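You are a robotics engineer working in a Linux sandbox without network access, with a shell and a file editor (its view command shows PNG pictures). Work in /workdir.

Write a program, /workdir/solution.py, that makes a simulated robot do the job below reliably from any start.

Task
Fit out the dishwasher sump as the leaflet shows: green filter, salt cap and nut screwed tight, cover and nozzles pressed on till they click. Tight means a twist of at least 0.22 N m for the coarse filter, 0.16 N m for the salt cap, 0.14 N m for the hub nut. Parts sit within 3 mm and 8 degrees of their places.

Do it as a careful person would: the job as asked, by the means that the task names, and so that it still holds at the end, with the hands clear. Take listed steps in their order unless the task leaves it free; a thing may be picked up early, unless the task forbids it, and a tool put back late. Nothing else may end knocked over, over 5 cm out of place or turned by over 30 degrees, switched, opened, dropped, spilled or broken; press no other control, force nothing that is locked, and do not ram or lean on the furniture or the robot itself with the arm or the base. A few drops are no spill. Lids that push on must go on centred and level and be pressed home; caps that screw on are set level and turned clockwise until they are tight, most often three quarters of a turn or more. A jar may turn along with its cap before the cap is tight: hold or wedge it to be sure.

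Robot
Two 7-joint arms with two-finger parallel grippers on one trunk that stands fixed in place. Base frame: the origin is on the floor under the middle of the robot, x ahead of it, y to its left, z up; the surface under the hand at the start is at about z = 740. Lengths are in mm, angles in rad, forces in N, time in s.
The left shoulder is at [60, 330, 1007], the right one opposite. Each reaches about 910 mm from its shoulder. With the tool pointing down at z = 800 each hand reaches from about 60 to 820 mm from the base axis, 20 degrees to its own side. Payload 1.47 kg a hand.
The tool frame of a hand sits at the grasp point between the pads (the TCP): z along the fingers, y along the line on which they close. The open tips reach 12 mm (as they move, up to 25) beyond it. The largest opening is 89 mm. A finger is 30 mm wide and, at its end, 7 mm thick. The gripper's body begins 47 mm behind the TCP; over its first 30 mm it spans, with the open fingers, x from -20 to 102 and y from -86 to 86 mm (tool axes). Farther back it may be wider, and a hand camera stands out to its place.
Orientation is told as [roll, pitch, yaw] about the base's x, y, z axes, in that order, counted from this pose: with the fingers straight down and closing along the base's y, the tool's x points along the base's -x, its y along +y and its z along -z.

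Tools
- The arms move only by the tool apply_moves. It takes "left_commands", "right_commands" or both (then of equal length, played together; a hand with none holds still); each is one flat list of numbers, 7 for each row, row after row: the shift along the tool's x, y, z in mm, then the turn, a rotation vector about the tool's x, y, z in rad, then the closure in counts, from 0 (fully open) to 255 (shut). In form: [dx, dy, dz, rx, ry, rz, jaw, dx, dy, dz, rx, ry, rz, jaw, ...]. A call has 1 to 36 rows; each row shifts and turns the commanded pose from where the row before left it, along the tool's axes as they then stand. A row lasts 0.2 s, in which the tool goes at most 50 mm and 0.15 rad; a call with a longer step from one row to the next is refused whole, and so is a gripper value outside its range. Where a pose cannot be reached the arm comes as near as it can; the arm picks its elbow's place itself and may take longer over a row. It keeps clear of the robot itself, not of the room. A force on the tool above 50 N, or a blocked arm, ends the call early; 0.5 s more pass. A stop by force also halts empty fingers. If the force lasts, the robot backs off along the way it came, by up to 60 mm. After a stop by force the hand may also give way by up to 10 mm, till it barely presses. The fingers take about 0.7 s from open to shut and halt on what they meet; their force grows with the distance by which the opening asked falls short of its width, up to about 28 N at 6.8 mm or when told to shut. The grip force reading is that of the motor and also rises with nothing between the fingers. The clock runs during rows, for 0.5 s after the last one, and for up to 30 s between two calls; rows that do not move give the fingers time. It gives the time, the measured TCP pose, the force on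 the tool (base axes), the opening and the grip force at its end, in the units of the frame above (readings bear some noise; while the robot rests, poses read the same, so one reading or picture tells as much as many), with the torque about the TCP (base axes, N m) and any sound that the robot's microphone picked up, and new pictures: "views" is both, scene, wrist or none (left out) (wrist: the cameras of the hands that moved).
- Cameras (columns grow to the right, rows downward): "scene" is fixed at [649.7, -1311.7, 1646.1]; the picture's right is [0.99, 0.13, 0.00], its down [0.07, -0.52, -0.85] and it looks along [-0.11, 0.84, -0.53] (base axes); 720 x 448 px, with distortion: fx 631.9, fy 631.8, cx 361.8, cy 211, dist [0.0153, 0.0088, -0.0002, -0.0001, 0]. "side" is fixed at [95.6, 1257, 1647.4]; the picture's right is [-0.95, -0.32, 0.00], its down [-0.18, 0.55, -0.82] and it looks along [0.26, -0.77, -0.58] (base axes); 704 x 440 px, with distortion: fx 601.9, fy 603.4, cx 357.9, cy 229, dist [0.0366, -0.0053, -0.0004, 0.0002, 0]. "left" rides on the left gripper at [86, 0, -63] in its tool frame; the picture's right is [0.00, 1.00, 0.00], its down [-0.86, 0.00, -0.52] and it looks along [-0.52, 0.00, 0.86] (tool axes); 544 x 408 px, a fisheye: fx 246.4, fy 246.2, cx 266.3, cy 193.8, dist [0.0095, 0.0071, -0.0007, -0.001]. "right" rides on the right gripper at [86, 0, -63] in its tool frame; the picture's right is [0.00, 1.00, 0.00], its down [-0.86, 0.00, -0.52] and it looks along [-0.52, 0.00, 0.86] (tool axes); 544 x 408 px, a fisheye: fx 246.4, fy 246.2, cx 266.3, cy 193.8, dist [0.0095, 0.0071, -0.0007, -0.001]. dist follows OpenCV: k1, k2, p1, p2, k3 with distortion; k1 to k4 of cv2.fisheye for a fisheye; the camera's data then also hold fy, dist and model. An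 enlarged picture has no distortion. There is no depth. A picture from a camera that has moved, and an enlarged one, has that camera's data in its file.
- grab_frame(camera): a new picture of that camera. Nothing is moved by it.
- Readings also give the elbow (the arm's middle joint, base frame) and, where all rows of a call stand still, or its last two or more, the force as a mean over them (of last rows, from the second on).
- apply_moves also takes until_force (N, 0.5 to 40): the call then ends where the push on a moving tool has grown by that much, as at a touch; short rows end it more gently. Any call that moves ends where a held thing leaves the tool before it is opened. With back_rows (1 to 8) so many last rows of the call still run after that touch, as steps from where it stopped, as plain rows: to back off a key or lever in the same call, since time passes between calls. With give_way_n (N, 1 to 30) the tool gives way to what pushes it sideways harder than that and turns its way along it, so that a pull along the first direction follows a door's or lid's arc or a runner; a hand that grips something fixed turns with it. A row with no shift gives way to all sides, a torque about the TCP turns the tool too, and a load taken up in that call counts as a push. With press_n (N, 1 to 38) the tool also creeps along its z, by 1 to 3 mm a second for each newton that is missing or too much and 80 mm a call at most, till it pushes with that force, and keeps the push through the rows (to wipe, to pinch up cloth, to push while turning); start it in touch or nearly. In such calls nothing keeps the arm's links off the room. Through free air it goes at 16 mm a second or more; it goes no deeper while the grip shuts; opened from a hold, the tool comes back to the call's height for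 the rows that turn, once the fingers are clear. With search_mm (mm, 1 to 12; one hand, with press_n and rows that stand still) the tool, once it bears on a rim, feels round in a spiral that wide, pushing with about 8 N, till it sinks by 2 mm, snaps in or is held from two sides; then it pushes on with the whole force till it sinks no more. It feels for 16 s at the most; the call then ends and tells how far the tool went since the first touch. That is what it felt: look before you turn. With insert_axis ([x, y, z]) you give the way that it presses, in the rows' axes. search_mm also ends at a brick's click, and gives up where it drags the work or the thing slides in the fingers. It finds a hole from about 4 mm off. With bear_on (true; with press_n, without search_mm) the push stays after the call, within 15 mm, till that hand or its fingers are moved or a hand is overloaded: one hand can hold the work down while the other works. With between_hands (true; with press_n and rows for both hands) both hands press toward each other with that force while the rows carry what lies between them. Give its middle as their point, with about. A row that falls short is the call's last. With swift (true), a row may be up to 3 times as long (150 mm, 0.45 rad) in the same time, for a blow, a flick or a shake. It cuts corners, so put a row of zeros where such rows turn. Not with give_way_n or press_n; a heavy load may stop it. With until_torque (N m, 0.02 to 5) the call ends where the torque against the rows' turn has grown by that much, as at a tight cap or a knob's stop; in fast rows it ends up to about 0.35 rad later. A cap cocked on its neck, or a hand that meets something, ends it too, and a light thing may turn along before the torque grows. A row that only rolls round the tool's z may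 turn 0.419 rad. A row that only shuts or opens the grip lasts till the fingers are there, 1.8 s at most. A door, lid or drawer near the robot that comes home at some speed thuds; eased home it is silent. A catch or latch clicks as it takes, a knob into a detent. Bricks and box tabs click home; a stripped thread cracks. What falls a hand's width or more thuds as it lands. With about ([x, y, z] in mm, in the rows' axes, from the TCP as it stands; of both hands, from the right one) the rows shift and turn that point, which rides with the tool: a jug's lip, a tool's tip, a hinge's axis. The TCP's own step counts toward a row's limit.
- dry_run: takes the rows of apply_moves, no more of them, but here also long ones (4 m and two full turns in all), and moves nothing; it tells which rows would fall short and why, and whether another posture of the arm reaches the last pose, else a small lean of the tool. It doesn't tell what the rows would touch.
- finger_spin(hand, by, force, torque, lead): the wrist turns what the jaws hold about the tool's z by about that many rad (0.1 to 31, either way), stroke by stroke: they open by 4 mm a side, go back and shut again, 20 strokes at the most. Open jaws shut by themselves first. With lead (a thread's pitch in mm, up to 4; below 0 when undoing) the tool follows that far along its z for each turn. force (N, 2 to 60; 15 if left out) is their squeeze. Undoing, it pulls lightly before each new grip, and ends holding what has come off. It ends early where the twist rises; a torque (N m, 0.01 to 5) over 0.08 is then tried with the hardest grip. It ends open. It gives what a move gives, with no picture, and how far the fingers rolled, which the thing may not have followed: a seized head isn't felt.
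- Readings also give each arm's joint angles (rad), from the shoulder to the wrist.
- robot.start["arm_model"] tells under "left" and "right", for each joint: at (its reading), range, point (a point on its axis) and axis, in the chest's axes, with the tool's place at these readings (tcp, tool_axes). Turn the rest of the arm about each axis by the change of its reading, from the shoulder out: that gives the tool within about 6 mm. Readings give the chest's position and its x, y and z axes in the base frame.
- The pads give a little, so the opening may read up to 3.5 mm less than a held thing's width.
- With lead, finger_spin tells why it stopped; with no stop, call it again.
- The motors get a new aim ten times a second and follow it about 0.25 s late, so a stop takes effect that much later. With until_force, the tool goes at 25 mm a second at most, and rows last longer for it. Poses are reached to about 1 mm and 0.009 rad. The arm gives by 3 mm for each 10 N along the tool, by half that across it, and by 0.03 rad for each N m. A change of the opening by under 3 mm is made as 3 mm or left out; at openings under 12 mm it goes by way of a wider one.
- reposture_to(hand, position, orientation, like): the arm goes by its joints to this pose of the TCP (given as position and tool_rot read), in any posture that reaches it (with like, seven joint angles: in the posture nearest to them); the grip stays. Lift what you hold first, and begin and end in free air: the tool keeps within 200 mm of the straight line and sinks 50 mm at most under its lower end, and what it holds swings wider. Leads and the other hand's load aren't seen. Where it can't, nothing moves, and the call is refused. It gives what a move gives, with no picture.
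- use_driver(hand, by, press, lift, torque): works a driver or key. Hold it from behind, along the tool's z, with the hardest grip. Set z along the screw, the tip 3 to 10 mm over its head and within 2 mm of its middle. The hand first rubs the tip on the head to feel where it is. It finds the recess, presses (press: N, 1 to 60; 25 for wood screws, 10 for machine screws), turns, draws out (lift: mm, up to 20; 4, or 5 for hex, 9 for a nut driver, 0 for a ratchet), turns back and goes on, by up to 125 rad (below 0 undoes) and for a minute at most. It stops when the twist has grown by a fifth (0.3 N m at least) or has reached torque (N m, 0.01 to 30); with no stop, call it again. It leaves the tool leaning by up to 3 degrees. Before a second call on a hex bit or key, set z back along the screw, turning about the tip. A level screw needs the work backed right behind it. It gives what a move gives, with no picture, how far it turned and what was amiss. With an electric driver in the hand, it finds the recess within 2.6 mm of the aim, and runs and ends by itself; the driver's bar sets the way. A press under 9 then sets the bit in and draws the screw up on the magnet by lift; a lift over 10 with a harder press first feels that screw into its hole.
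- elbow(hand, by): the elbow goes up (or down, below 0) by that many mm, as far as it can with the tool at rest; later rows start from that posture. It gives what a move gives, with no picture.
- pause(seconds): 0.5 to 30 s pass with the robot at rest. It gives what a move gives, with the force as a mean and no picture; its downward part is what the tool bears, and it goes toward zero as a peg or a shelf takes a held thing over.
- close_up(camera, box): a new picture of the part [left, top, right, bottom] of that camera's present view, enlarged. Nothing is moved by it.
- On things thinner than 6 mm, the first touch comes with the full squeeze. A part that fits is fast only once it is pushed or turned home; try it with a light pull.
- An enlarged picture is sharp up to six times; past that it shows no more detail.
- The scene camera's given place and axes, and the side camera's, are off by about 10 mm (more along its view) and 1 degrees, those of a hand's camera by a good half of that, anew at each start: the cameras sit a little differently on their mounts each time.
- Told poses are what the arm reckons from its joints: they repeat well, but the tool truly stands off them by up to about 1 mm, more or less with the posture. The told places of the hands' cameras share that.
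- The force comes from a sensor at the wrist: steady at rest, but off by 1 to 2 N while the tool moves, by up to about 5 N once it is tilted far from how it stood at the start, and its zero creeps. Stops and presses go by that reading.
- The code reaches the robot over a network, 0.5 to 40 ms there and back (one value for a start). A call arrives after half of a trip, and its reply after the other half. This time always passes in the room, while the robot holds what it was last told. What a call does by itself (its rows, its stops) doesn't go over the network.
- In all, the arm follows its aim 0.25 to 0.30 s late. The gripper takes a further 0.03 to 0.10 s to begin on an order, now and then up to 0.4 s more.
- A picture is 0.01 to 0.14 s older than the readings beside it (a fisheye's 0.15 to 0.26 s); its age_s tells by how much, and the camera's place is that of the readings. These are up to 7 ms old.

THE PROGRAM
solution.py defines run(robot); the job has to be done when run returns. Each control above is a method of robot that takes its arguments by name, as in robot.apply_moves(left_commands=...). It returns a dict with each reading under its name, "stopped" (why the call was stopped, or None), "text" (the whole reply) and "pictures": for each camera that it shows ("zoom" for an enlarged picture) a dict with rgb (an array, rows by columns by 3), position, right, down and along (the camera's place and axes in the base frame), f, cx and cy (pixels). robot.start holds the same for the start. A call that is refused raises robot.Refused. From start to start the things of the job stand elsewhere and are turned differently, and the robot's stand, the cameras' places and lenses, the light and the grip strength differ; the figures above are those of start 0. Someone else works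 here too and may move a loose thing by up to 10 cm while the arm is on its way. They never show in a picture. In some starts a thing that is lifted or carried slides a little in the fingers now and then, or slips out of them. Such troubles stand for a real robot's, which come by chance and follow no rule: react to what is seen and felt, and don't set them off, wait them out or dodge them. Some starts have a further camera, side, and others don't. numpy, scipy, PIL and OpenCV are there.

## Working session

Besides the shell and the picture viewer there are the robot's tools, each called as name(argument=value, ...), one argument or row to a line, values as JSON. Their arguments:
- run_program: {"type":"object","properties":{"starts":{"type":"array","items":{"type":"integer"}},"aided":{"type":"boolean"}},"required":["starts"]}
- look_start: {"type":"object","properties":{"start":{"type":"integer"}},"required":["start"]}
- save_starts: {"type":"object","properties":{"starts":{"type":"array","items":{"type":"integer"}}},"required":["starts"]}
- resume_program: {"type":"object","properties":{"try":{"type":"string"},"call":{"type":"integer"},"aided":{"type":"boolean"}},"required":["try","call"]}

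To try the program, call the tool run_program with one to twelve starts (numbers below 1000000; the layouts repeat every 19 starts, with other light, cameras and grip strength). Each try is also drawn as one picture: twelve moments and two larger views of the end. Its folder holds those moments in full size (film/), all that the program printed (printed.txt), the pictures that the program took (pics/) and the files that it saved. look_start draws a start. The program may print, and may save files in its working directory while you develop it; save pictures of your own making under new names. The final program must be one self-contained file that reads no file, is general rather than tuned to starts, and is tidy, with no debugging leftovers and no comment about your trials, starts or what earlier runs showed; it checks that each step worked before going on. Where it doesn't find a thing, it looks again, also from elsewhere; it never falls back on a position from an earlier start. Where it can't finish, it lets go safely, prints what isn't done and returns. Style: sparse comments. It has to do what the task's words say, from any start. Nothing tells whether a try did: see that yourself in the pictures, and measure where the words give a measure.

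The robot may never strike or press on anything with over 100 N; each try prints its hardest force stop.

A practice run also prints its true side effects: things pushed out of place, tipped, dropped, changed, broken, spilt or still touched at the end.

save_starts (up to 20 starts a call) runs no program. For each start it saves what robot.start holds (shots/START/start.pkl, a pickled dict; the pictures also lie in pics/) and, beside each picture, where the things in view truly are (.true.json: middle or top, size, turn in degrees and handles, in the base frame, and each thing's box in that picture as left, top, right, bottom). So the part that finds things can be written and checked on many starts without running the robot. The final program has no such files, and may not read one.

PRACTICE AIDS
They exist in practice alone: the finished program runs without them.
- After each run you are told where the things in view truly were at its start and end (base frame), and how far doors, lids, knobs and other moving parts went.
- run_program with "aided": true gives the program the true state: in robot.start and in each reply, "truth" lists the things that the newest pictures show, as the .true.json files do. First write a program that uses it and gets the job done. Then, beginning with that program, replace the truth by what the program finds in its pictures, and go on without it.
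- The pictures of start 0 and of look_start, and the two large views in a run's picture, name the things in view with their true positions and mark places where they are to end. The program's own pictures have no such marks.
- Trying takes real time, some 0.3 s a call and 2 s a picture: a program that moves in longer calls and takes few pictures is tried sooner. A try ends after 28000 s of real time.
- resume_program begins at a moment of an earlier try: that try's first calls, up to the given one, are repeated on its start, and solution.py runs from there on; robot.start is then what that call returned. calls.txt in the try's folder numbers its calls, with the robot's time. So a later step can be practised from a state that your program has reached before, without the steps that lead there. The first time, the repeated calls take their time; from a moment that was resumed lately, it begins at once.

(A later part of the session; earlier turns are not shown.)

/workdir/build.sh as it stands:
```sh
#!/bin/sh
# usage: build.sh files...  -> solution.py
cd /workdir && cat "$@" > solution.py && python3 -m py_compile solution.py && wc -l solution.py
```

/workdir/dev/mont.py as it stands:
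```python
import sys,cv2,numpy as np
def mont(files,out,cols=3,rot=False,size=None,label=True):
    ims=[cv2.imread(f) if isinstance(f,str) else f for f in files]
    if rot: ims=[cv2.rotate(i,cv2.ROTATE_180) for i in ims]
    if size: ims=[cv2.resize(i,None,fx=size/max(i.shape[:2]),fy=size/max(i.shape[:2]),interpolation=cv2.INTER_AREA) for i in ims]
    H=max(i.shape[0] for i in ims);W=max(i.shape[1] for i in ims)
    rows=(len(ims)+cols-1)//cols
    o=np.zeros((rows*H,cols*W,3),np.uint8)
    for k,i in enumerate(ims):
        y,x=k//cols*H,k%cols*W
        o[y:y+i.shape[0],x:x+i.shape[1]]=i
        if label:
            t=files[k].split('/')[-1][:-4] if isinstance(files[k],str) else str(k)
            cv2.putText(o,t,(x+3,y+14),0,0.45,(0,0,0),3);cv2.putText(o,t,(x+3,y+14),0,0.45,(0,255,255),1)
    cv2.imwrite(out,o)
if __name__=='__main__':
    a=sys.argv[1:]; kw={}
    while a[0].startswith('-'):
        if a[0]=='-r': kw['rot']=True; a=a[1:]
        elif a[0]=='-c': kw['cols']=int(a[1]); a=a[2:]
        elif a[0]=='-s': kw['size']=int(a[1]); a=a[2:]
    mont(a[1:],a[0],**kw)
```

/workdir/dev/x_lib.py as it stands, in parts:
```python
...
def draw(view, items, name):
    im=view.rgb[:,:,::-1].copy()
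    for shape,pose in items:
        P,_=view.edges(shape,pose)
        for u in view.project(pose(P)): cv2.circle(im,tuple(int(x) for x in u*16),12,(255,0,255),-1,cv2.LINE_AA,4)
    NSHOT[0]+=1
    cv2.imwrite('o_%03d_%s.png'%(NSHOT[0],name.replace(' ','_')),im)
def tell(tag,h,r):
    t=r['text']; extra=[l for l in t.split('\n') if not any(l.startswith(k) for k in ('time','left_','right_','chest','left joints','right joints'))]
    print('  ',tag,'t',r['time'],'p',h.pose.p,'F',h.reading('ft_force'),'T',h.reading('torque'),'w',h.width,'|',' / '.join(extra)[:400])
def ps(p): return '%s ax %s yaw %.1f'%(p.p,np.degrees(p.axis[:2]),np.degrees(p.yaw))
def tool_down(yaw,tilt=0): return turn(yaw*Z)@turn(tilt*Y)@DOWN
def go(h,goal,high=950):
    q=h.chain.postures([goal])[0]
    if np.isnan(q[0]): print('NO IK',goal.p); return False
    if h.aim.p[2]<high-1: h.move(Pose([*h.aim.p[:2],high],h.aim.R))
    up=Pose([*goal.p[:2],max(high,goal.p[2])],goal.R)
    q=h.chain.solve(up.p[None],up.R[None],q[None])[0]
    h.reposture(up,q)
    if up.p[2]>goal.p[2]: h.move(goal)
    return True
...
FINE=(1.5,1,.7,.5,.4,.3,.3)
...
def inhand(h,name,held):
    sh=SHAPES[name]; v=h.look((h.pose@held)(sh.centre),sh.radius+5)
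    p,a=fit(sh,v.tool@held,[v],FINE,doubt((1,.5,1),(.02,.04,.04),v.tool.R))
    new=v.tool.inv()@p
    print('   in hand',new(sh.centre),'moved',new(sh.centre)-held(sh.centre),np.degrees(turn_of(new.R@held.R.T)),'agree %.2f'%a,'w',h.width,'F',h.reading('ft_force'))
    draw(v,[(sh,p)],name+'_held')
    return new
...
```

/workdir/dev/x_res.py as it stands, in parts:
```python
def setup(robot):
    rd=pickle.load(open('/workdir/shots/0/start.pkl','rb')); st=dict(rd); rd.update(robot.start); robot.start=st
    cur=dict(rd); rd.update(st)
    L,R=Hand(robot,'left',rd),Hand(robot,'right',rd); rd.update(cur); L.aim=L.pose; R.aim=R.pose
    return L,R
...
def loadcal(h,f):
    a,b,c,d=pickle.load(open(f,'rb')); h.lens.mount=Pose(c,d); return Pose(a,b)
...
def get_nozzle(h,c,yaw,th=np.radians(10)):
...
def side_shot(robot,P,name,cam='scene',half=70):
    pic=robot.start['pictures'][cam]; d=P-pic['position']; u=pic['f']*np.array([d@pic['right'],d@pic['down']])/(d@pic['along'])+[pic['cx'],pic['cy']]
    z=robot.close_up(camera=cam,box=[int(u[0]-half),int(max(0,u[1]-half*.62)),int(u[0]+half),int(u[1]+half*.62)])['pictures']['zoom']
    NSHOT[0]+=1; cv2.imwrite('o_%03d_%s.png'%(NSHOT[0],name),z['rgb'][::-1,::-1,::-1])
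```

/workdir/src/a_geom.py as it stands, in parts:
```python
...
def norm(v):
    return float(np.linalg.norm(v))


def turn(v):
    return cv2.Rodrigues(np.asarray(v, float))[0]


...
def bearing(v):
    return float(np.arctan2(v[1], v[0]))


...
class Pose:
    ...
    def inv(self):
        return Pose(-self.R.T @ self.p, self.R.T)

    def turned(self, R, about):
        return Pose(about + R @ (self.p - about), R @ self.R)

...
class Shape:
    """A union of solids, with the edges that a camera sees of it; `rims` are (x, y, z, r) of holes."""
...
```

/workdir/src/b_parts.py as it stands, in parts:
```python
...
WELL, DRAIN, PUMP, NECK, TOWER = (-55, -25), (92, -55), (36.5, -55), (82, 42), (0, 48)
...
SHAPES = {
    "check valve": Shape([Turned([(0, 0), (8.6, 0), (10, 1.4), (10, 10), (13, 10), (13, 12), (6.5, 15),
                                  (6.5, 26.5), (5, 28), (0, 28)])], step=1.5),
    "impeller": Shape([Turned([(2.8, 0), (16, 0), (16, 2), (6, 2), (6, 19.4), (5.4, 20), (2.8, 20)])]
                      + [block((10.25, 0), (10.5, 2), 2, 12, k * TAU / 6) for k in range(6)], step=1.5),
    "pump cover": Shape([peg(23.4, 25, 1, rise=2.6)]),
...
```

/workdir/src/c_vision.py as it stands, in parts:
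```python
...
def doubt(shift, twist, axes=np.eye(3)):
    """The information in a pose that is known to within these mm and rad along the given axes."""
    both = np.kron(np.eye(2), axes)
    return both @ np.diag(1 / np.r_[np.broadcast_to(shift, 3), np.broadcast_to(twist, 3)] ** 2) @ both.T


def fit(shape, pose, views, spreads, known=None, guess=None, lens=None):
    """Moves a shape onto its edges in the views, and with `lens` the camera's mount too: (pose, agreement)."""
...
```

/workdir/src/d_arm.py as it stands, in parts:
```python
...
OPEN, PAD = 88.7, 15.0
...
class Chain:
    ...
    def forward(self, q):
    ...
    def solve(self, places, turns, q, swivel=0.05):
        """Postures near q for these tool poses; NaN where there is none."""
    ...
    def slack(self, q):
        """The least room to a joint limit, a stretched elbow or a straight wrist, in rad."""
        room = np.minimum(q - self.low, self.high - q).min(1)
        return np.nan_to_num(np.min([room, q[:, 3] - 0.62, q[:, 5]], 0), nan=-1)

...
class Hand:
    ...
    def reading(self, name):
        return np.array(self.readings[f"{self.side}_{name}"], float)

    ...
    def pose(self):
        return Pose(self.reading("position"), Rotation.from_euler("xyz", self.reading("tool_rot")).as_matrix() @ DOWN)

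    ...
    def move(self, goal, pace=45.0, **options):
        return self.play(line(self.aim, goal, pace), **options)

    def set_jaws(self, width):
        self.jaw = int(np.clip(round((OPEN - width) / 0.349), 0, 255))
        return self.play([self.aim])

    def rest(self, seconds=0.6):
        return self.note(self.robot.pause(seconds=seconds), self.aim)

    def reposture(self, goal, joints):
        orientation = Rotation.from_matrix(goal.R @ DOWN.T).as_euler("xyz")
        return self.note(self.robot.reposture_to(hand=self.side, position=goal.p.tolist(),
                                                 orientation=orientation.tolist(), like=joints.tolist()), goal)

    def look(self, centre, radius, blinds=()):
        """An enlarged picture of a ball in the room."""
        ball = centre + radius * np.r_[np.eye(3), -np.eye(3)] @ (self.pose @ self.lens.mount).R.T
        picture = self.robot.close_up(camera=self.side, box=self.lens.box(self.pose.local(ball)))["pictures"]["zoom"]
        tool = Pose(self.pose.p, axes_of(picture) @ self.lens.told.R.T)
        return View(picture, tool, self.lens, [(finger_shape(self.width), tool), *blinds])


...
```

```bash
cd /workdir && grep -c ' ok ' runs/021_start0/log.txt; grep REFUSED runs/021_start0/log.txt | cut -c1-170; echo; grep ' ok ' runs/021_start0/log.txt | awk '$1%2==0' | cut -d']' -f2-4 | cut -c1-110
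```

```text
69
8 [ 0.96  0.3   0.03  1.66 -0.02  1.18  0.27] [ 0.3   0.63  0.    1.68  1.34  1.71 -2.33] [473.  61. 973.] 2.14 sink 50 dev 65 REFUSED it found no way there; nothing move

 [ 1.14 -0.59 -0.5   2.97 -2.86  0.87  2.7 ] [402. -81. 988.] 0.51 sink 0 dev 158 ok 4.1s err [-0.    0.    0.
 [ 1.27 -0.21  0.01  2.9  -1.84  1.36  2.71] [361. -89. 944.] 0.04 sink 0 dev 94 ok 3.4s err [-0.04  0.    0.0
 [ 0.89  0.28 -0.    2.21 -2.19  1.07  2.62] [551.  40. 968.] 0.09 sink 24 dev 64 ok 3.3s err [-0.01  0.    0.
 [ 1.12  0.3  -0.    2.18 -1.92  1.22  2.52] [478.  91. 972.] 0.03 sink 26 dev 89 ok 3.1s err [-0.04  0.    0.
 [ 0.5   0.09  0.    2.44  1.82  1.31 -2.55] [364.  78. 978.] 1.72 sink 37 dev 52 ok 6.0s err [-0.08  0.    0.
 [-0.51  0.03  0.    2.51  1.16  1.75 -2.6 ] [ 393. -247.  975.] 1.5 sink 47 dev 68 ok 4.2s err [ 0.35 -0.   -
 [ 0.96  0.43 -0.    1.99 -1.44  1.59  2.43] [536. -81. 971.] -0.72 sink 40 dev 33 ok 2.5s err [-0.02  0.    0
 [ 0.77 -0.22 -0.    2.75 -2.12  1.14  2.63] [ 482. -152.  984.] -0.12 sink 11 dev 56 ok 3.1s err [ 0.01 -0.  
 [ 1.11 -0.19 -0.    2.76 -1.73  1.38  2.57] [ 416. -123.  978.] -0.23 sink 40 dev 79 ok 4.5s err [-0.1  -0.  
 [ 0.36 -0.07  0.    2.71  1.9   1.31 -2.66] [354.   3. 957.] 1.52 sink 39 dev 68 ok 2.8s err [ 0.08  0.   -0.
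 [ 0.81  0.02 -0.    2.56 -2.05  1.21  2.64] [ 516. -113.  968.] -0.17 sink 18 dev 65 ok 3.1s err [-0.15  0.  
 [ 1.37  0.37 -0.    2.05 -1.38  1.64  2.44] [389.  55. 979.] -0.39 sink 43 dev 65 ok 3.6s err [-0.02  0.    0
 [ 1.    0.11 -0.    2.38 -2.36  1.    2.7 ] [465.  86. 981.] 0.37 sink 20 dev 93 ok 6.3s err [-0.08 -0.    0.
 [ 0.07 -0.33 -0.    2.97  2.07  1.23 -2.71] [ 395. -124.  952.] 1.05 sink 32 dev 91 ok 3.2s err [ 0.01 -0.   
 [ 1.42  0.16 -0.    2.47 -1.34  1.62  2.64] [348. -55. 945.] -0.38 sink 30 dev 43 ok 2.3s err [-0.12  0.    0
 [ 0.25 -0.59  0.    2.96  2.79  0.76 -2.9 ] [ 451. -190.  998.] 0.49 sink 0 dev 84 ok 6.6s err [-0.02 -0.    
 [-0.01  0.21  0.    2.39  1.25  1.68 -2.63] [373. -93. 946.] 1.89 sink 56 dev 69 ok 6.5s err [-0.01  0.    0.
 [-0.04  0.57  0.    1.79  1.01  1.97 -2.5 ] [ 450. -126.  958.] 2.21 sink 60 dev 67 ok 6.6s err [-0.04  0.   
 [-0.68 -0.28  1.    2.79  2.59  1.18 -2.67] [478. -98. 957.] 0.81 sink 0 dev 80 ok 3.7s err [ 0.03  0.01 -0.0
 [ 0.04  0.67  0.    1.68  1.17  1.85 -2.42] [502. -73. 945.] 2.1 sink 4 dev 43 ok 2.3s err [ 0.01 -0.   -0.01
 [ 0.31  0.13  0.    2.35  2.08  1.12 -2.58] [525.  -8. 986.] 1.22 sink 9 dev 110 ok 3.1s err [ 0.08  0.   -0.
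 [ 1.16  0.03 -0.    2.65 -1.83  1.37  2.7 ] [416. -59. 939.] -0.09 sink 43 dev 52 ok 6.0s err [-0.01 -0.    0
 [-0.06  0.85  0.    1.39  0.97  2.1  -2.43] [ 510. -149.  935.] 2.28 sink 39 dev 57 ok 2.2s err [-0.02 -0.   
 [ 1.42  0.37 -0.    2.15 -1.35  1.64  2.53] [363.  37. 949.] -0.37 sink 67 dev 73 ok 6.9s err [-0.03  0.    0
 [ 0.53  0.3   0.    2.1   1.79  1.28 -2.42] [434. 133. 997.] 1.75 sink 1 dev 74 ok 3.1s err [ 0.01  0.   -0.0
 [ 1.21  0.01 -0.    2.64 -1.42  1.57  2.65] [ 390. -144.  950.] -0.49 sink 25 dev 43 ok 3.1s err [-0.04  0.  
 [ 0.98  0.01 -0.    2.65 -2.53  1.1   2.87] [429.  24. 941.] 0.43 sink 0 dev 111 ok 3.7s err [-0.03 -0.    0.
 [ 1.29  0.85 -0.    1.37 -1.23  1.88  2.28] [437. 104. 952.] -0.73 sink 0 dev 69 ok 5.8s err [ 0.02 -0.   -0.
 [ 1.35  0.65 -0.    1.68 -1.3   1.75  2.36] [408. 100. 959.] -0.54 sink 37 dev 44 ok 3.0s err [-0.    0.    0
 [-0.35 -0.13  0.    2.71  1.57  1.49 -2.58] [ 437. -213.  974.] 1.17 sink 28 dev 58 ok 3.5s err [ 0.04  0.   
 [ 1.16  0.68 -0.    1.68 -1.3   1.74  2.39] [484.  27. 941.] -0.72 sink 25 dev 60 ok 2.2s err [ 0.01  0.   -0
 [ 1.32  0.4  -0.    2.15 -1.52  1.52  2.55] [410.  52. 935.] -0.27 sink 29 dev 49 ok 2.5s err [ 0.  0. -0. -0
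 [-0.26  0.06  0.    2.55  1.81  1.35 -2.63] [ 523. -228.  957.] 0.99 sink 36 dev 61 ok 2.8s err [ 0.04 -0.   
 [ 1.13  0.52 -0.    1.96 -1.37  1.63  2.49] [479. -16. 935.] -0.63 sink 33 dev 58 ok 2.7s err [-0.  0.  0. -0
```

```bash
cd /workdir && python3 - <<'E'
s=open('dev/x_lib.py').read()
s=s.replace("def go(h,goal,high=950):","""def vias(chain,q0,q1,depth=3):
    P,R=chain.forward(np.linspace(q0,q1,9))[:2]
    L=np.linspace(P[0],P[-1],9)
    if depth==0 or (np.linalg.norm(P-L,axis=1).max()<90 and (L-P)[:,2].max()<22): return [q1]
    m=chain.solve(L[4][None],R[4][None],((q0+q1)/2)[None])[0]
    if np.isnan(m[0]) or chain.slack(m[None])[0]<0.05: return [q1]
    return vias(chain,q0,m,depth-1)+vias(chain,m,q1,depth-1)
def glide(h,goal,q):
    for m in vias(h.chain,h.joints,q)[:-1]:
        p,R=h.chain.forward(m[None])[:2]; h.reposture(Pose(p[0],R[0]),m)
    h.reposture(goal,q)
def go(h,goal,high=950):""").replace("    h.reposture(up,q)\n","    glide(h,up,q)\n")
open('dev/x_lib.py','w').write(s)
E
cat > dev/x2.py <<'E'
def run(robot):
    L,R=setup(robot); L=R; R.jaw=134
    sump=loadcal(R,'/workdir/runs/013_start0/cal_right.pkl'); L.set_jaws(OPEN)
    held=get_nozzle(L,(494,-160,757),-167,np.radians(4))
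    arm=sump@Pose((*TOWER,105)); seat=arm@Pose((135,0,7))
    goal=seat@held.inv(); goal=goal.turned(turn((0.1-bearing(goal.axis))*Z),seat.p)
    go(L,goal+35*Z+[0,-25,0],960); L.rest(); tell('hover',L,L.readings); print(L.joints)
    c=arm((95,0,16)); v1=L.look(c,85); L.move(goal+35*Z+[0,25,0]); L.rest(); v2=L.look(c,85)
    arm,s=fit(SHAPES['spray arm'],arm,[v1,v2],(3,2,2)+FINE,doubt(2,(.01,.01,.1))); print('arm',ps(sump.inv()@arm),s); draw(v2,[(SHAPES['spray arm'],arm)],'arm')
    held=inhand(L,'nozzle',held); seat=arm@Pose((135,0,7))
    goal=seat@held.inv(); goal=goal.turned(turn((0.1-bearing(goal.axis))*Z),seat.p)
    L.move(goal+12*Z,10)
    side_shot(robot,goal.p-100*goal.axis,'scene'); side_shot(robot,goal.p-100*goal.axis,'side','side')
    for k in range(16):
        r=L.move(L.aim+-1.25*Z); tell('step',L,r); print('      ',L.pose.p-goal.p)
        if 'heard' in r['text'] or L.reading('ft_force')[2]>22: break
    held=inhand(L,'nozzle',held)
    L.move(goal); L.set_jaws(28); L.move(L.aim+35*Z); L.rest()
    v=L.look(seat.p,30); p,s=fit(SHAPES['nozzle'],seat,[v],FINE); print('noz',ps(arm.inv()@p),s); draw(v,[(SHAPES['nozzle'],p)],'noz')
E
./build.sh src/a_geom.py src/b_parts.py src/c_vision.py src/d_arm.py dev/x_lib.py dev/x_res.py dev/x2.py
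```

```text
717 solution.py
```

resume_program(
  try="016_start0",
  call=450,
)

```text
start 0: the program ran to its end; ended at 636 s after 53 calls; force stops 0; side effects: none; picture: runs/022_start0/film.png
truly, at the start (base frame, mm): dishwasher sump middle [515.0, 110.0, 805.0], turned -90.0 degrees; pump impeller middle [676.0, 383.0, 758.0], turned 147.0 degrees; check valve middle [649.0, 221.0, 754.0], turned 51.0 degrees; sieve plate middle [626.0, 493.0, 764.0], turned -82.0 degrees; fine filter middle [508.0, 548.0, 778.0], turned -13.0 degrees; bearing ring middle [524.0, -235.0, 757.0], turned -94.0 degrees; spare spray arm middle [539.0, -348.0, 756.0], turned 16.0 degrees; pump cover middle [529.0, 288.0, 757.0], turned 19.0 degrees; coarse filter middle [499.0, 429.0, 778.0], turned -89.0 degrees; salt cap middle [351.0, 430.0, 756.0], turned 144.0 degrees; hub nut middle [650.0, -142.0, 756.0], turned -112.0 degrees; orange nozzle middle [352.0, -96.0, 749.0], turned 29.0 degrees; teal nozzle middle [444.0, -60.0, 749.0], turned 103.0 degrees; teal nozzle middle [526.0, -45.0, 749.0], turned -3.0 degrees; teal nozzle middle [498.0, -159.0, 757.0], turned -150.0 degrees; teal nozzle middle [378.0, -37.0, 749.0], turned 153.0 degrees
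truly, at the end (base frame, mm): dishwasher sump middle [516.0, 110.0, 805.0], turned -90.0 degrees; check valve middle [473.0, 19.0, 804.0], turned 50.0 degrees; sieve plate middle [503.0, 165.0, 809.0], turned -90.0 degrees; fine filter middle [503.0, 165.0, 784.0], turned -2.0 degrees; spare spray arm middle [576.0, 110.0, 853.0], turned -90.0 degrees; pump cover middle [473.0, 74.0, 813.0], turned 17.0 degrees; coarse filter middle [503.0, 165.0, 804.0], turned -79.0 degrees; salt cap middle [570.0, 28.0, 809.0], turned -86.0 degrees; hub nut middle [576.0, 110.0, 870.0], turned -102.0 degrees; orange nozzle middle [352.0, -96.0, 749.0], turned 29.0 degrees; teal nozzle middle [444.0, -60.0, 749.0], turned 103.0 degrees; teal nozzle middle [526.0, -45.0, 749.0], turned -3.0 degrees; teal nozzle middle [576.0, -24.0, 863.0], turned 163.0 degrees; teal nozzle middle [378.0, -37.0, 749.0], turned 153.0 degrees; orange nozzle middle [321.0, 30.0, 749.0], turned -35.0 degrees; nozzle board middle [513.0, -240.0, 749.0], turned -94.0 degrees
8 p [ 490.7 -144.5  774.4] F [-0.1 -0.5  0.1] T [ 0.08 -0.01 -0.02] w 18.0 | 
   in hand [-13.72   0.28  17.49] moved [ 0.4   0.27 -0.7 ] [-0.    0.14 -0.1 ] agree 0.78 w 18.0 F [-0.3 -0.4 -0.1]
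   hover t 614.5 p [559.1 -50.8 912.7] F [-0.8 -0.8  0.3] T [0.01 0.06 0.07] w 18.0 | 
[-0.17  0.43  0.9   2.44 -2.55  1.33  2.63]
arm [ -1.09  48.34 101.86] ax [-0.59 -0.44] yaw -0.4 0.3854226413792106
   in hand [-13.54   0.24  17.36] moved [ 0.18 -0.04 -0.12] [-0.    0.15 -0.16] agree 0.77 w 18.0 F [-0.8 -0.8  0.2]
   step t 619.2 p [559.6 -23.9 886.9] F [-0.8 -0.6  0.3] T [0.01 0.05 0.04] w 18.0 | 
       [ 0.23  0.38 10.46]
   step t 619.9 p [559.4 -23.9 885.7] F [-0.8 -0.7  0. ] T [0.02 0.02 0.06] w 18.0 | 
       [0.03 0.38 9.26]
   step t 620.7 p [559.4 -23.7 884.8] F [-0.9 -0.7  0.1] T [0.01 0.03 0.06] w 18.0 | 
       [0.03 0.58 8.36]
   step t 621.5 p [559.5 -23.9 883.1] F [-0.9 -0.7  0.6] T [ 0.01 -0.01  0.04] w 18.0 | 
       [0.13 0.38 6.66]
   step t 622.2 p [559.6 -23.9 882.4] F [-0.9 -0.6  1.4] T [0.02 0.   0.04] w 18.0 | 
       [0.23 0.38 5.96]
   step t 623.0 p [559.9 -23.7 881.8] F [-1.1 -0.9  2.6] T [ 0.01 -0.02  0.06] w 18.0 | 
       [0.53 0.58 5.36]
   step t 623.7 p [560.4 -23.8 881. ] F [-1.6 -1.3  4.6] T [ 0.01 -0.05  0.02] w 18.0 | 
       [1.03 0.48 4.56]
   step t 624.5 p [560.5 -23.8 880.8] F [-0.9 -1.3  5.5] T [ 0.02 -0.06  0.06] w 18.0 | 
       [1.13 0.48 4.36]
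   step t 625.3 p [560.6 -23.8 880.5] F [-1.3 -1.6  6.9] T [ 0.02 -0.09  0.06] w 18.0 | 
       [1.23 0.48 4.06]
   step t 626.0 p [560.9 -23.7 880.3] F [-1.5 -1.8  8.5] T [ 0.02 -0.09  0.05] w 18.0 | 
       [1.53 0.58 3.86]
   step t 626.8 p [561.4 -23.8 879.7] F [-1.7 -2.1 10. ] T [ 0.02 -0.1   0.05] w 18.0 | 
       [2.03 0.48 3.26]
   step t 627.5 p [561.5 -23.8 879.7] F [-1.2 -1.8 10. ] T [ 0.03 -0.12  0.06] w 18.0 | 
       [2.13 0.48 3.26]
   step t 628.3 p [561.7 -23.8 879.4] F [-1.4 -2.1 11.4] T [ 0.03 -0.14  0.04] w 18.0 | 
       [2.33 0.48 2.96]
   step t 629.1 p [562.1 -23.6 879.1] F [-1.2 -2.3 12.3] T [ 0.03 -0.17  0.04] w 18.0 | 
       [2.73 0.68 2.66]
   step t 629.8 p [562.2 -23.6 878.8] F [-0.9 -2.5 13.6] T [ 0.04 -0.19  0.06] w 18.0 | 
       [2.83 0.68 2.36]
   step t 630.6 p [562.6 -23.7 878.9] F [-1.3 -3.  15.4] T [ 0.03 -0.22  0.03] w 18.0 | 
       [3.23 0.58 2.46]
   in hand [-13.6    0.28  17.43] moved [-0.06  0.04  0.06] [-0.   -0.04 -0.16] agree 0.75 w 18.0 F [-1.3 -3.  15.4]
noz [136.47  -0.47   8.82] ax [0.33 0.23] yaw 0.6 0.7933542951990021
```

```bash
cd /workdir && ls runs/022_start0; ./py dev/mont.py -c 3 -s 500 /tmp/m.png runs/022_start0/o_003* runs/022_start0/o_004* runs/022_start0/o_005* runs/022_start0/o_006* runs/022_start0/o_007* runs/022_start0/o_008*
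```

```text
calls.txt
film
film.png
o_001_nozzle.png
o_002_nozzle_held.png
o_003_arm.png
o_004_nozzle_held.png
o_005_scene.png
o_006_side.png
o_007_nozzle_held.png
o_008_noz.png
pics
printed.txt
solution.py
```

View /tmp/m.png

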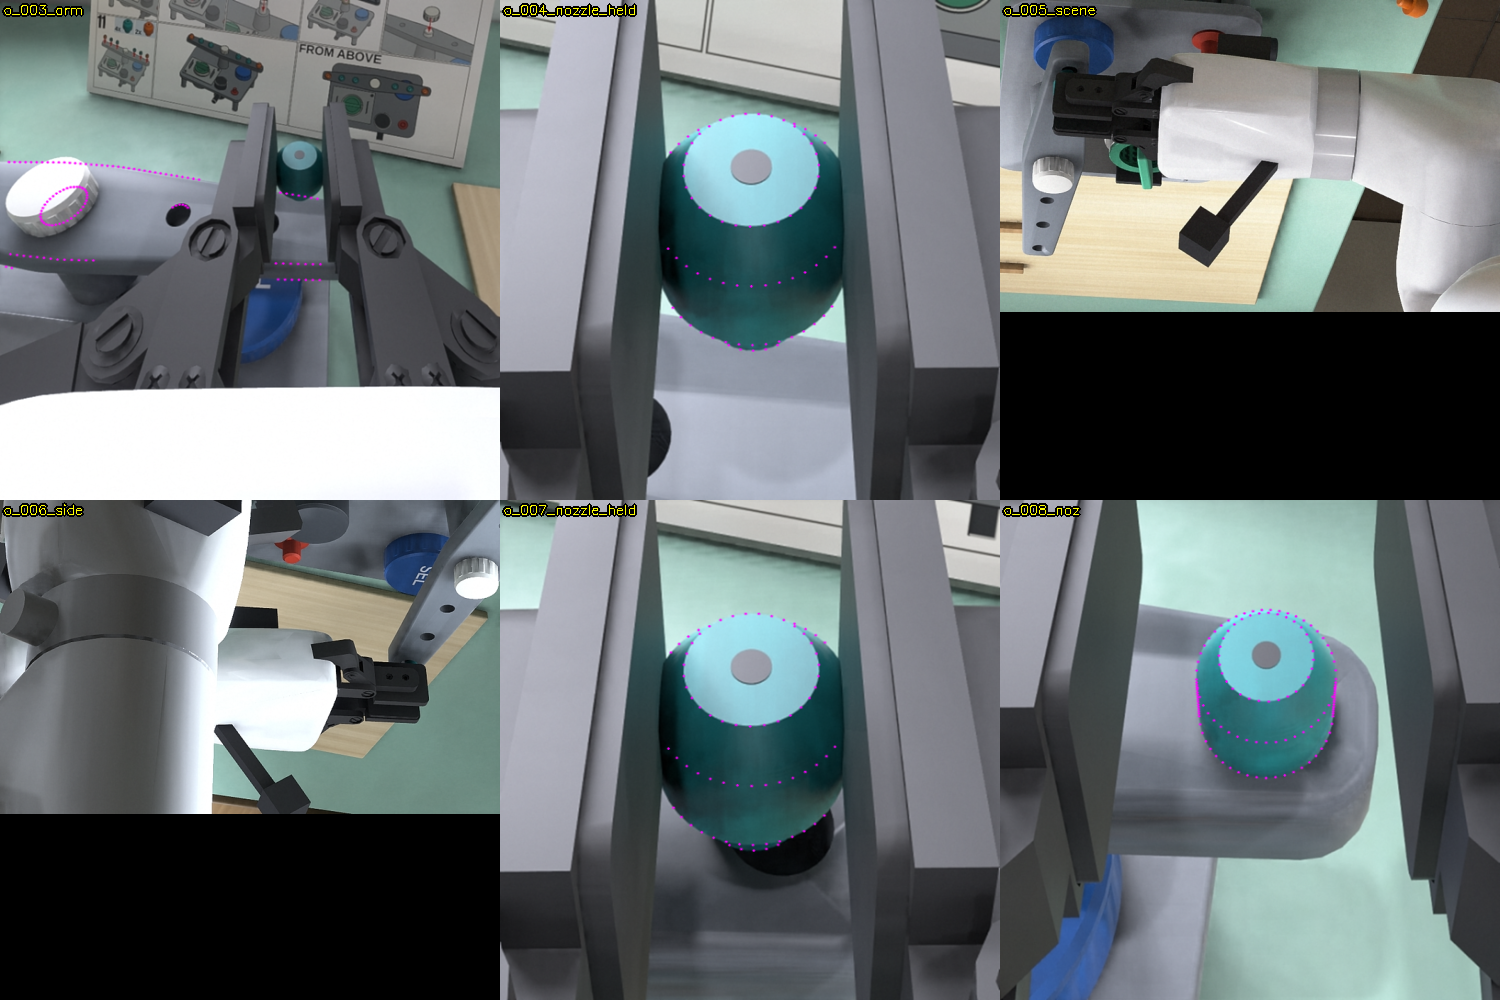

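```bash
cd /workdir && tail -2 runs/022_start0/calls.txt; cat > dev/x2.py <<'E'
def run(robot):
    L,R=setup(robot); L=R; R.jaw=174
    sump=loadcal(R,'/workdir/runs/013_start0/cal_right.pkl')
    arm=sump@Pose((*TOWER,105)); seat=arm@Pose((135,0,7))
    v=L.look(seat.p,30); p,s=fit(SHAPES['nozzle'],seat,[v],(2,2)+FINE); L.move(L.aim+[-30,0,10]); L.rest(); v2=L.look(seat.p,30)
    p,s=fit(SHAPES['nozzle'],p,[v,v2],FINE); print('noz',ps(p),ps(arm.inv()@p),s)
    L.set_jaws(0)
    goal=Pose(p((0,0,22))-L.aim.R@[-15,0,14],L.aim.R)
    L.move(goal+8*Z); L.move(goal+2*Z,3)
    for k in range(24):
        r=L.move(L.aim+-1.25*Z); tell('step',L,r); print('      ',L.pose.p-goal.p)
        if 'heard' in r['text'] or L.reading('ft_force')[2]>26: break
    L.move(goal+30*Z); L.set_jaws(40); L.rest()
    v=L.look(seat.p,30);  L.move(L.aim+[-30,0,10]); L.rest(); v2=L.look(seat.p,30)
    p,s=fit(SHAPES['nozzle'],p,[v,v2],FINE); print('noz',ps(p),s); draw(v,[(SHAPES['nozzle'],p)],'noz')
E
./build.sh src/a_geom.py src/b_parts.py src/c_vision.py src/d_arm.py dev/x_lib.py dev/x_res.py dev/x2.py
```

```text
502 635.6 s pause
503 635.6 s close_up
713 solution.py
```

resume_program(
  try="022_start0",
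  call=503,
)

```text
start 0: the program ran to its end; ended at 665 s after 38 calls; force stops 0; side effects: none; picture: runs/023_start0/film.png
truly, at the start (base frame, mm): dishwasher sump middle [515.0, 110.0, 805.0], turned -90.0 degrees; pump impeller middle [676.0, 383.0, 758.0], turned 147.0 degrees; check valve middle [649.0, 221.0, 754.0], turned 51.0 degrees; sieve plate middle [626.0, 493.0, 764.0], turned -82.0 degrees; fine filter middle [508.0, 548.0, 778.0], turned -13.0 degrees; bearing ring middle [524.0, -235.0, 757.0], turned -94.0 degrees; spare spray arm middle [539.0, -348.0, 756.0], turned 16.0 degrees; pump cover middle [529.0, 288.0, 757.0], turned 19.0 degrees; coarse filter middle [499.0, 429.0, 778.0], turned -89.0 degrees; salt cap middle [351.0, 430.0, 756.0], turned 144.0 degrees; hub nut middle [650.0, -142.0, 756.0], turned -112.0 degrees; orange nozzle middle [352.0, -96.0, 749.0], turned 29.0 degrees; teal nozzle middle [444.0, -60.0, 749.0], turned 103.0 degrees; teal nozzle middle [526.0, -45.0, 749.0], turned -3.0 degrees; teal nozzle middle [498.0, -159.0, 757.0], turned -150.0 degrees; teal nozzle middle [378.0, -37.0, 749.0], turned 153.0 degrees
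truly, at the end (base frame, mm): dishwasher sump middle [516.0, 110.0, 805.0], turned -90.0 degrees; check valve middle [473.0, 19.0, 804.0], turned 50.0 degrees; sieve plate middle [503.0, 165.0, 809.0], turned -90.0 degrees; fine filter middle [503.0, 165.0, 784.0], turned -2.0 degrees; spare spray arm middle [576.0, 110.0, 853.0], turned -91.0 degrees; pump cover middle [473.0, 74.0, 813.0], turned 17.0 degrees; coarse filter middle [503.0, 165.0, 804.0], turned -79.0 degrees; salt cap middle [570.0, 28.0, 809.0], turned -86.0 degrees; hub nut middle [576.0, 110.0, 870.0], turned -102.0 degrees; orange nozzle middle [352.0, -96.0, 749.0], turned 29.0 degrees; teal nozzle middle [444.0, -60.0, 749.0], turned 103.0 degrees; teal nozzle middle [526.0, -45.0, 749.0], turned -3.0 degrees; teal nozzle middle [573.0, -25.0, 863.0], turned 161.0 degrees; teal nozzle middle [378.0, -37.0, 749.0], turned 153.0 degrees; orange nozzle middle [321.0, 30.0, 749.0], turned -35.0 degrees; nozzle board middle [513.0, -240.0, 749.0], turned -94.0 degrees
0.21  0.07 -0.64]
   step t 644.5 p [562.2 -25.5 889.4] F [-0.8 -0.5  0.2] T [0.01 0.03 0.04] w 0.0 | 
       [-0.31  0.17 -1.54]
   step t 645.3 p [562.3 -25.7 888.4] F [-0.9 -0.6  0.3] T [0.01 0.04 0.05] w 0.0 | 
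       [-0.21 -0.03 -2.54]
   step t 646.1 p [562.4 -25.5 887.2] F [-0.8 -0.8  0.3] T [0.02 0.02 0.07] w 0.0 | 
       [-0.11  0.17 -3.74]
   step t 646.8 p [562.7 -25.6 886.4] F [-0.8 -0.8  0.8] T [0.01 0.03 0.06] w 0.0 | 
       [ 0.19  0.07 -4.54]
   step t 647.6 p [562.6 -25.6 885.2] F [-1.  -1.1  2. ] T [0.01 0.   0.06] w 0.0 | 
       [ 0.09  0.07 -5.74]
   step t 648.4 p [563.  -25.7 884.4] F [-1.2 -1.6  3.7] T [ 0.02 -0.03  0.06] w 0.0 | 
       [ 0.49 -0.03 -6.54]
   step t 649.1 p [563.4 -25.7 884.1] F [-1.2 -1.7  4.4] T [ 0.02 -0.04  0.06] w 0.0 | 
       [ 0.89 -0.03 -6.84]
   step t 649.9 p [563.3 -25.6 883.7] F [-0.9 -1.9  5.7] T [ 0.02 -0.07  0.05] w 0.0 | 
       [ 0.79  0.07 -7.24]
   step t 650.6 p [563.4 -25.6 883.3] F [-1.1 -2.2  7.1] T [ 0.03 -0.09  0.04] w 0.0 | 
       [ 0.89  0.07 -7.64]
   step t 651.4 p [563.6 -25.9 882.9] F [-1.4 -2.6  8.6] T [ 0.03 -0.1   0.06] w 0.0 | 
       [ 1.09 -0.23 -8.04]
   step t 652.2 p [564.4 -25.6 882.8] F [-1.5 -2.7  9.7] T [ 0.03 -0.13  0.04] w 0.0 | 
       [ 1.89  0.07 -8.14]
   step t 652.9 p [564.7 -25.6 882.5] F [-1.2 -2.7 10.8] T [ 0.03 -0.16  0.06] w 0.0 | 
       [ 2.19  0.07 -8.44]
   step t 653.7 p [564.7 -25.7 882.2] F [-1.3 -3.  12.3] T [ 0.04 -0.17  0.06] w 0.0 | 
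       [ 2.19 -0.03 -8.74]
   step t 654.5 p [565.4 -25.7 881.9] F [-1.7 -3.4 14. ] T [ 0.04 -0.2   0.05] w 0.0 | 
       [ 2.89 -0.03 -9.04]
   step t 655.2 p [565.5 -25.7 881.8] F [-0.9 -3.  14.1] T [ 0.04 -0.21  0.03] w 0.0 | 
       [ 2.99 -0.03 -9.14]
   step t 656.0 p [565.7 -25.7 881.5] F [-1.  -3.4 15.5] T [ 0.04 -0.23  0.05] w 0.0 | 
       [ 3.19 -0.03 -9.44]
   step t 656.7 p [566.  -25.7 881.2] F [-1.4 -3.7 17.1] T [ 0.04 -0.26  0.03] w 0.0 | 
       [ 3.49 -0.03 -9.74]
   step t 657.5 p [566.  -25.7 881. ] F [-0.9 -3.6 18.4] T [ 0.05 -0.3   0.02] w 0.0 | 
       [ 3.49 -0.03 -9.94]
   step t 658.2 p [566.2 -25.7 880.7] F [-1.3 -4.  19.8] T [ 0.05 -0.32  0.03] w 0.0 | 
       [  3.69  -0.03 -10.24]
   step t 659.0 p [566.6 -25.8 880.5] F [-1.7 -4.4 21.3] T [ 0.05 -0.32  0.05] w 0.0 | 
       [  4.09  -0.13 -10.44]
   step t 659.8 p [567.1 -25.7 880.3] F [-1.8 -4.8 22.5] T [ 0.05 -0.36  0.06] w 0.0 | 
       [  4.59  -0.03 -10.64]
noz [569.7  -25.14 852.8 ] ax [11.01  1.52] yaw -94.4 0.6071630041742582
```

```bash
cd /workdir && head -5 runs/023_start0/printed.txt; ls runs/023_start0/pics runs/023_start0/film; ./py dev/mont.py -c 3 -s 500 /tmp/m.png runs/023_start0/pics/*.png runs/023_start0/o_001*
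```

```text
noz [575.35 -24.66 852.84] ax [-0.47  0.4 ] yaw -91.1 [135.3   -1.08   7.24] ax [-0.27 -0.42] yaw -1.3 0.7426432280497846
   step t 642.3 p [562.3 -25.5 892.6] F [-0.9 -0.7  0.1] T [0.01 0.01 0.05] w 0.0 | 
       [-0.21  0.17  1.66]
   step t 643.0 p [562.2 -25.6 891.5] F [-0.9 -0.5  0. ] T [0.01 0.02 0.04] w 0.0 | 
       [-0.31  0.07  0.56]
runs/023_start0/film:
00_584s.png
01_584s.png
02_615s.png
03_615s.png
04_615s.png
05_615s.png
06_648s.png
07_648s.png
08_648s.png
09_648s.png
10_665s.png
11_665s.png

runs/023_start0/pics:
566_zoom.json
566_zoom.png
567_zoom.json
567_zoom.png
570_zoom.json
570_zoom.png
602_zoom.json
602_zoom.png
605_zoom.json
605_zoom.png
```

View /tmp/m.png

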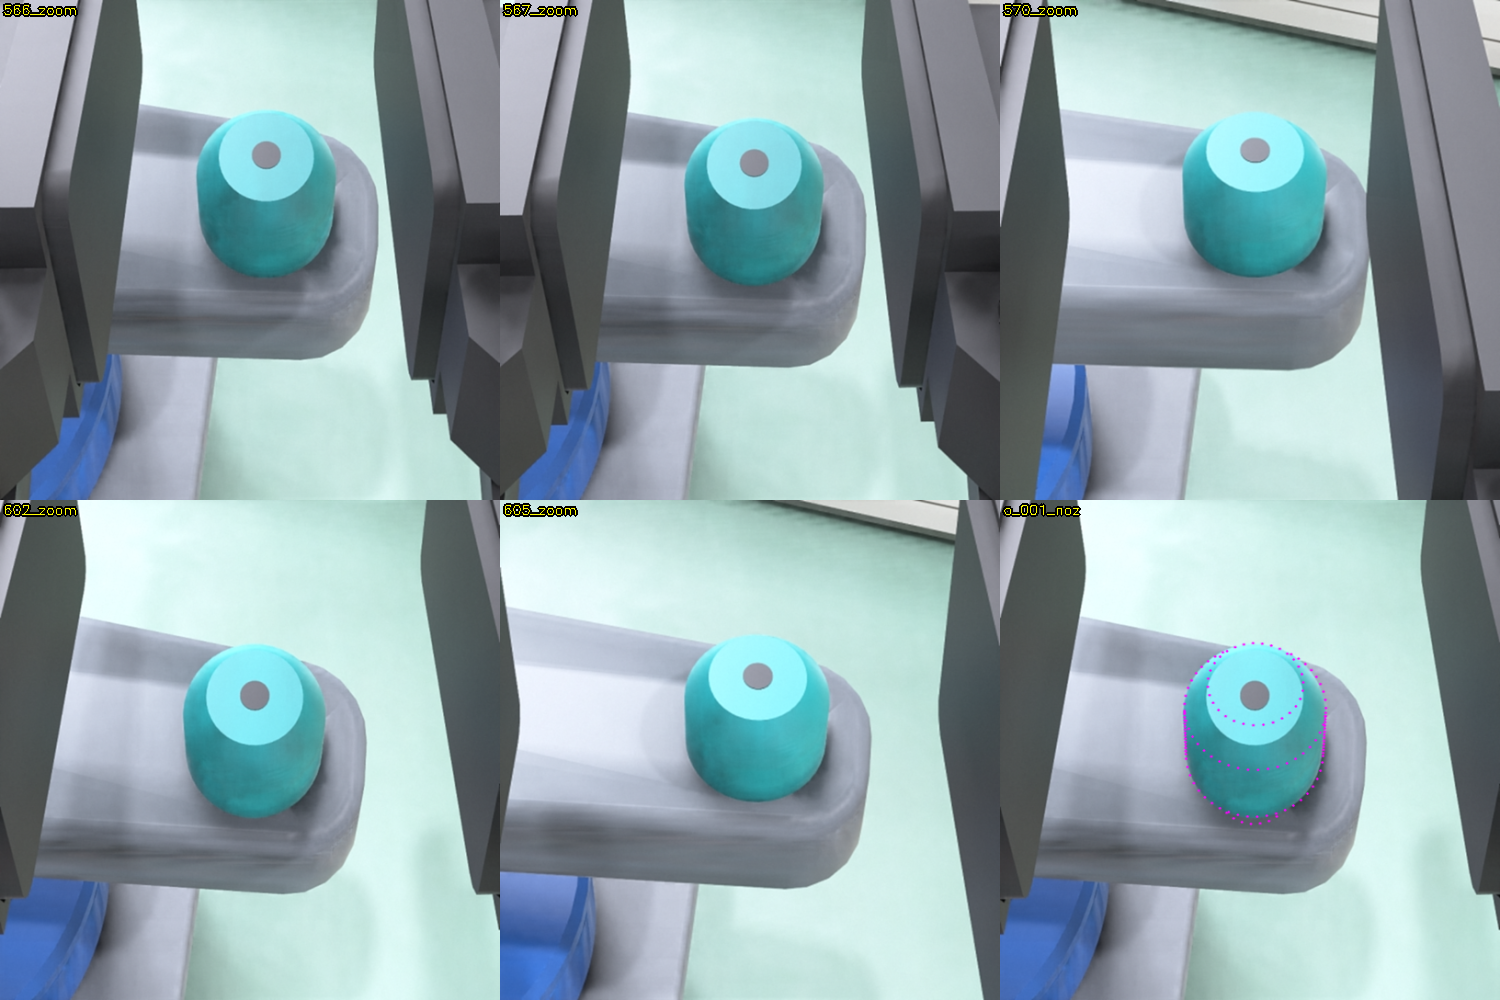

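```bash
cd /workdir && cat >> dev/x_res.py <<'E'
_note=Hand.note
def _n(self,reply,aim=None):
    for l in reply['text'].split('\n'):
        if 'heard' in l: print('      ** t',reply['time'],l)
    return _note(self,reply,aim)
Hand.note=_n
E
cat > dev/x2.py <<'E'
def run(robot):
    L,R=setup(robot); L=R; R.jaw=174
    sump=loadcal(R,'/workdir/runs/013_start0/cal_right.pkl')
    arm=sump@Pose((*TOWER,105)); seat=arm@Pose((135,0,7))
    v=L.look(seat.p,30); p,s=fit(SHAPES['nozzle'],seat,[v],(2,2)+FINE,doubt((3,3,.5),.01)); print('noz',ps(p),s)
    goal=Pose(p((0,0,11))-L.aim.R@[-13.6,0,17.4],L.aim.R)
    L.move(goal,5); L.set_jaws(0); tell('shut',L,L.readings)
    for k in range(7):
        r=L.move(L.aim+1.5*Z); tell('pull',L,r)
        if L.reading('ft_force')[2]<-4: break
    v=L.look(seat.p,30); draw(v,[],'pulled')
    L.move(goal); L.set_jaws(30); L.move(L.aim+60*Z,20); L.set_jaws(OPEN)
    held=get_nozzle(L,(378,-37,749),153,np.radians(4))
    seat=arm@Pose((95,0,7)); b=0.1
    goal=seat@held.inv(); goal=goal.turned(turn((b-bearing(goal.axis))*Z),seat.p)
    HOLE=Shape([],[(0,0,9,5.2)])
    go(L,goal+45*Z+[10,0,0],960); L.rest(); v1=L.look(seat.p,25); held=inhand(L,'nozzle',held)
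    L.move(goal+22*Z+[-25,0,0]); L.rest(); v2=L.look(seat.p,25)
    seat,s=fit(HOLE,seat,[v1,v2],(3,2,2)+FINE,doubt(4,.005)); print('hole',ps(sump.inv()@seat),s); draw(v1,[(HOLE,seat)],'hole'); draw(v2,[(HOLE,seat)],'hole')
    goal=seat@held.inv(); goal=goal.turned(turn((b-bearing(goal.axis))*Z),seat.p)
    L.move(goal+22*Z,10); L.move(goal+12*Z,10); L.rest(); draw(L.look(seat.p,25),[(HOLE,seat)],'hole')
    for k in range(22):
        r=L.move(L.aim+-1.25*Z); print('step',L.pose.p-goal.p,L.reading('ft_force'),L.reading('torque'))
        if 'heard' in r['text'] or L.reading('ft_force')[2]>18: break
    held=inhand(L,'nozzle',held)
    L.move(goal); 
    for k in range(7):
        r=L.move(L.aim+1.5*Z); print('pull',L.pose.p-goal.p,L.reading('ft_force'))
        if L.reading('ft_force')[2]<-4: break
    L.move(goal); L.set_jaws(28); L.move(L.aim+35*Z); L.rest()
E
./build.sh src/a_geom.py src/b_parts.py src/c_vision.py src/d_arm.py dev/x_lib.py dev/x_res.py dev/x2.py
```

```text
734 solution.py
```

resume_program(
  try="022_start0",
  call=503,
)

```text
start 0: the program ran to its end; ended at 712 s after 82 calls; force stops 0; side effects: none; picture: runs/024_start0/film.png
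truly, at the start (base frame, mm): dishwasher sump middle [515.0, 110.0, 805.0], turned -90.0 degrees; pump impeller middle [676.0, 383.0, 758.0], turned 147.0 degrees; check valve middle [649.0, 221.0, 754.0], turned 51.0 degrees; sieve plate middle [626.0, 493.0, 764.0], turned -82.0 degrees; fine filter middle [508.0, 548.0, 778.0], turned -13.0 degrees; bearing ring middle [524.0, -235.0, 757.0], turned -94.0 degrees; spare spray arm middle [539.0, -348.0, 756.0], turned 16.0 degrees; pump cover middle [529.0, 288.0, 757.0], turned 19.0 degrees; coarse filter middle [499.0, 429.0, 778.0], turned -89.0 degrees; salt cap middle [351.0, 430.0, 756.0], turned 144.0 degrees; hub nut middle [650.0, -142.0, 756.0], turned -112.0 degrees; orange nozzle middle [352.0, -96.0, 749.0], turned 29.0 degrees; teal nozzle middle [444.0, -60.0, 749.0], turned 103.0 degrees; teal nozzle middle [526.0, -45.0, 749.0], turned -3.0 degrees; teal nozzle middle [498.0, -159.0, 757.0], turned -150.0 degrees; teal nozzle middle [378.0, -37.0, 749.0], turned 153.0 degrees
truly, at the end (base frame, mm): dishwasher sump middle [516.0, 110.0, 805.0], turned -90.0 degrees; check valve middle [473.0, 19.0, 804.0], turned 50.0 degrees; sieve plate middle [503.0, 165.0, 809.0], turned -90.0 degrees; fine filter middle [503.0, 165.0, 784.0], turned -2.0 degrees; spare spray arm middle [576.0, 110.0, 853.0], turned -99.0 degrees; pump cover middle [473.0, 74.0, 813.0], turned 17.0 degrees; coarse filter middle [503.0, 165.0, 804.0], turned -79.0 degrees; salt cap middle [570.0, 28.0, 809.0], turned -86.0 degrees; hub nut middle [576.0, 110.0, 870.0], turned -102.0 degrees; orange nozzle middle [352.0, -96.0, 749.0], turned 29.0 degrees; teal nozzle middle [444.0, -60.0, 749.0], turned 103.0 degrees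; teal nozzle middle [526.0, -45.0, 749.0], turned -3.0 degrees; teal nozzle middle [554.0, -23.0, 861.0], turned 152.0 degrees; teal nozzle middle [574.0, 15.0, 871.0], turned 165.0 degrees; orange nozzle middle [321.0, 30.0, 749.0], turned -35.0 degrees; spare sump leaflet middle [829.0, 54.0, 873.0], turned -99.0 degrees
] F [-0.9 -0.7  0. ] T [0.02 0.01 0.04] w 18.0 | 
   pull t 642.8 p [559.6 -26.  887.7] F [-0.9 -0.8 -0.1] T [0.01 0.   0.07] w 18.0 | 
   pull t 643.6 p [559.2 -25.9 889.6] F [-0.9 -0.6 -0.1] T [0.02 0.01 0.03] w 18.0 | 
nozzle at [373.32 -47.35 748.86] ax [25.69 51.22] yaw -26.7 agree 0.79
   descend t 667.9 p [385.4 -23.7 767.2] F [-0.3 -0.2  0. ] T [ 0.04 -0.03 -0.02] w 30.4 | 
   closed t 668.8 p [385.4 -23.7 767.2] F [-0.1 -0.1  0. ] T [ 0.03 -0.01 -0.03] w 18.0 | 
   in hand [-13.66   0.26  18.13] moved [ 0.58  0.42 -1.28] [-0.   -0.03 -0.17] agree 0.77 w 18.0 F [-0.3 -0.3  0. ]
   in hand [-13.2    0.29  17.73] moved [ 0.46  0.03 -0.41] [-0.    0.22 -0.1 ] agree 0.76 w 18.0 F [-0.7 -0.5  0. ]
hole [ 95.9   45.35 117.52] ax [-0.08  0.18] yaw 0.0 0.5762304609267634
step [ 0.56  0.09 11.34] [-0.7 -0.6  0. ] [0.03 0.01 0.05]
step [0.56 0.09 9.94] [-0.7 -0.5  0. ] [0.02 0.02 0.02]
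step [0.56 0.29 8.54] [-0.7 -0.6  0.1] [0.01 0.03 0.04]
step [0.56 0.39 7.54] [-0.8 -0.6  0. ] [0.02 0.03 0.05]
step [0.46 0.49 6.44] [-1.  -0.6  0.2] [0.02 0.05 0.04]
step [0.46 0.29 5.24] [-0.8 -0.6  0.1] [0.02 0.03 0.05]
step [0.46 0.29 3.94] [-0.7 -0.4  0. ] [0.02 0.02 0.02]
step [0.46 0.29 2.84] [-0.8 -0.6  0.1] [0.02 0.03 0.05]
step [0.56 0.49 1.74] [-0.9 -0.6  0.2] [0.01 0.03 0.05]
step [0.66 0.39 0.84] [-0.8 -1.   1.2] [ 0.01 -0.05  0.03]
step [0.96 0.09 0.34] [-1.1 -0.8  2.9] [ 0.01 -0.02  0.02]
step [ 0.86 -0.01  0.14] [-0.6 -0.4  3.3] [ 0.03 -0.04  0.04]
step [ 1.26 -0.01 -0.06] [-0.8 -0.6  4.3] [ 0.03 -0.06  0.03]
step [ 1.46  0.09 -0.46] [-1.3 -1.1  6.1] [ 0.03 -0.07  0.05]
step [ 1.86  0.09 -0.66] [-1.4 -1.3  7.3] [ 0.03 -0.07  0.05]
step [ 2.36  0.09 -0.86] [-1.6 -1.6  8.8] [ 0.03 -0.09  0.05]
step [ 2.56  0.09 -1.06] [-1.2 -1.7 10. ] [ 0.04 -0.13  0.04]
step [ 2.86  0.09 -1.26] [-1.8 -2.  11.6] [ 0.04 -0.14  0.05]
step [ 3.26  0.29 -1.56] [-2.  -2.4 13.1] [ 0.04 -0.15  0.05]
step [ 3.36  0.29 -1.66] [-1.4 -2.3 14.1] [ 0.05 -0.2   0.03]
step [ 3.76  0.29 -1.96] [-2.8 -3.2 17.3] [ 0.04 -0.22  0.04]
step [ 4.36  0.19 -1.76] [-1.9 -2.8 16.8] [ 0.04 -0.22  0.04]
   in hand [-13.35   0.29  17.83] moved [-0.15 -0.    0.1 ] [ 0.   -0.33  0.12] agree 0.71 w 18.0 F [-1.9 -2.8 16.8]
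pull [ 1.06  0.09 -0.96] [ 1.2 -0.7 11.5]
pull [ 0.36  0.09 -0.66] [-0.1 -1.2 10. ]
pull [-0.54  0.09 -0.56] [ 0.  -0.8  8.8]
pull [-0.84  0.09 -0.46] [-0.5 -1.   8. ]
pull [-1.34  0.09 -0.26] [-0.2 -0.5  5.9]
pull [-1.64  0.09  0.04] [-0.6 -0.5  4.6]
pull [-2.24  0.09  0.54] [-0.5 -0.3  3.3]
```

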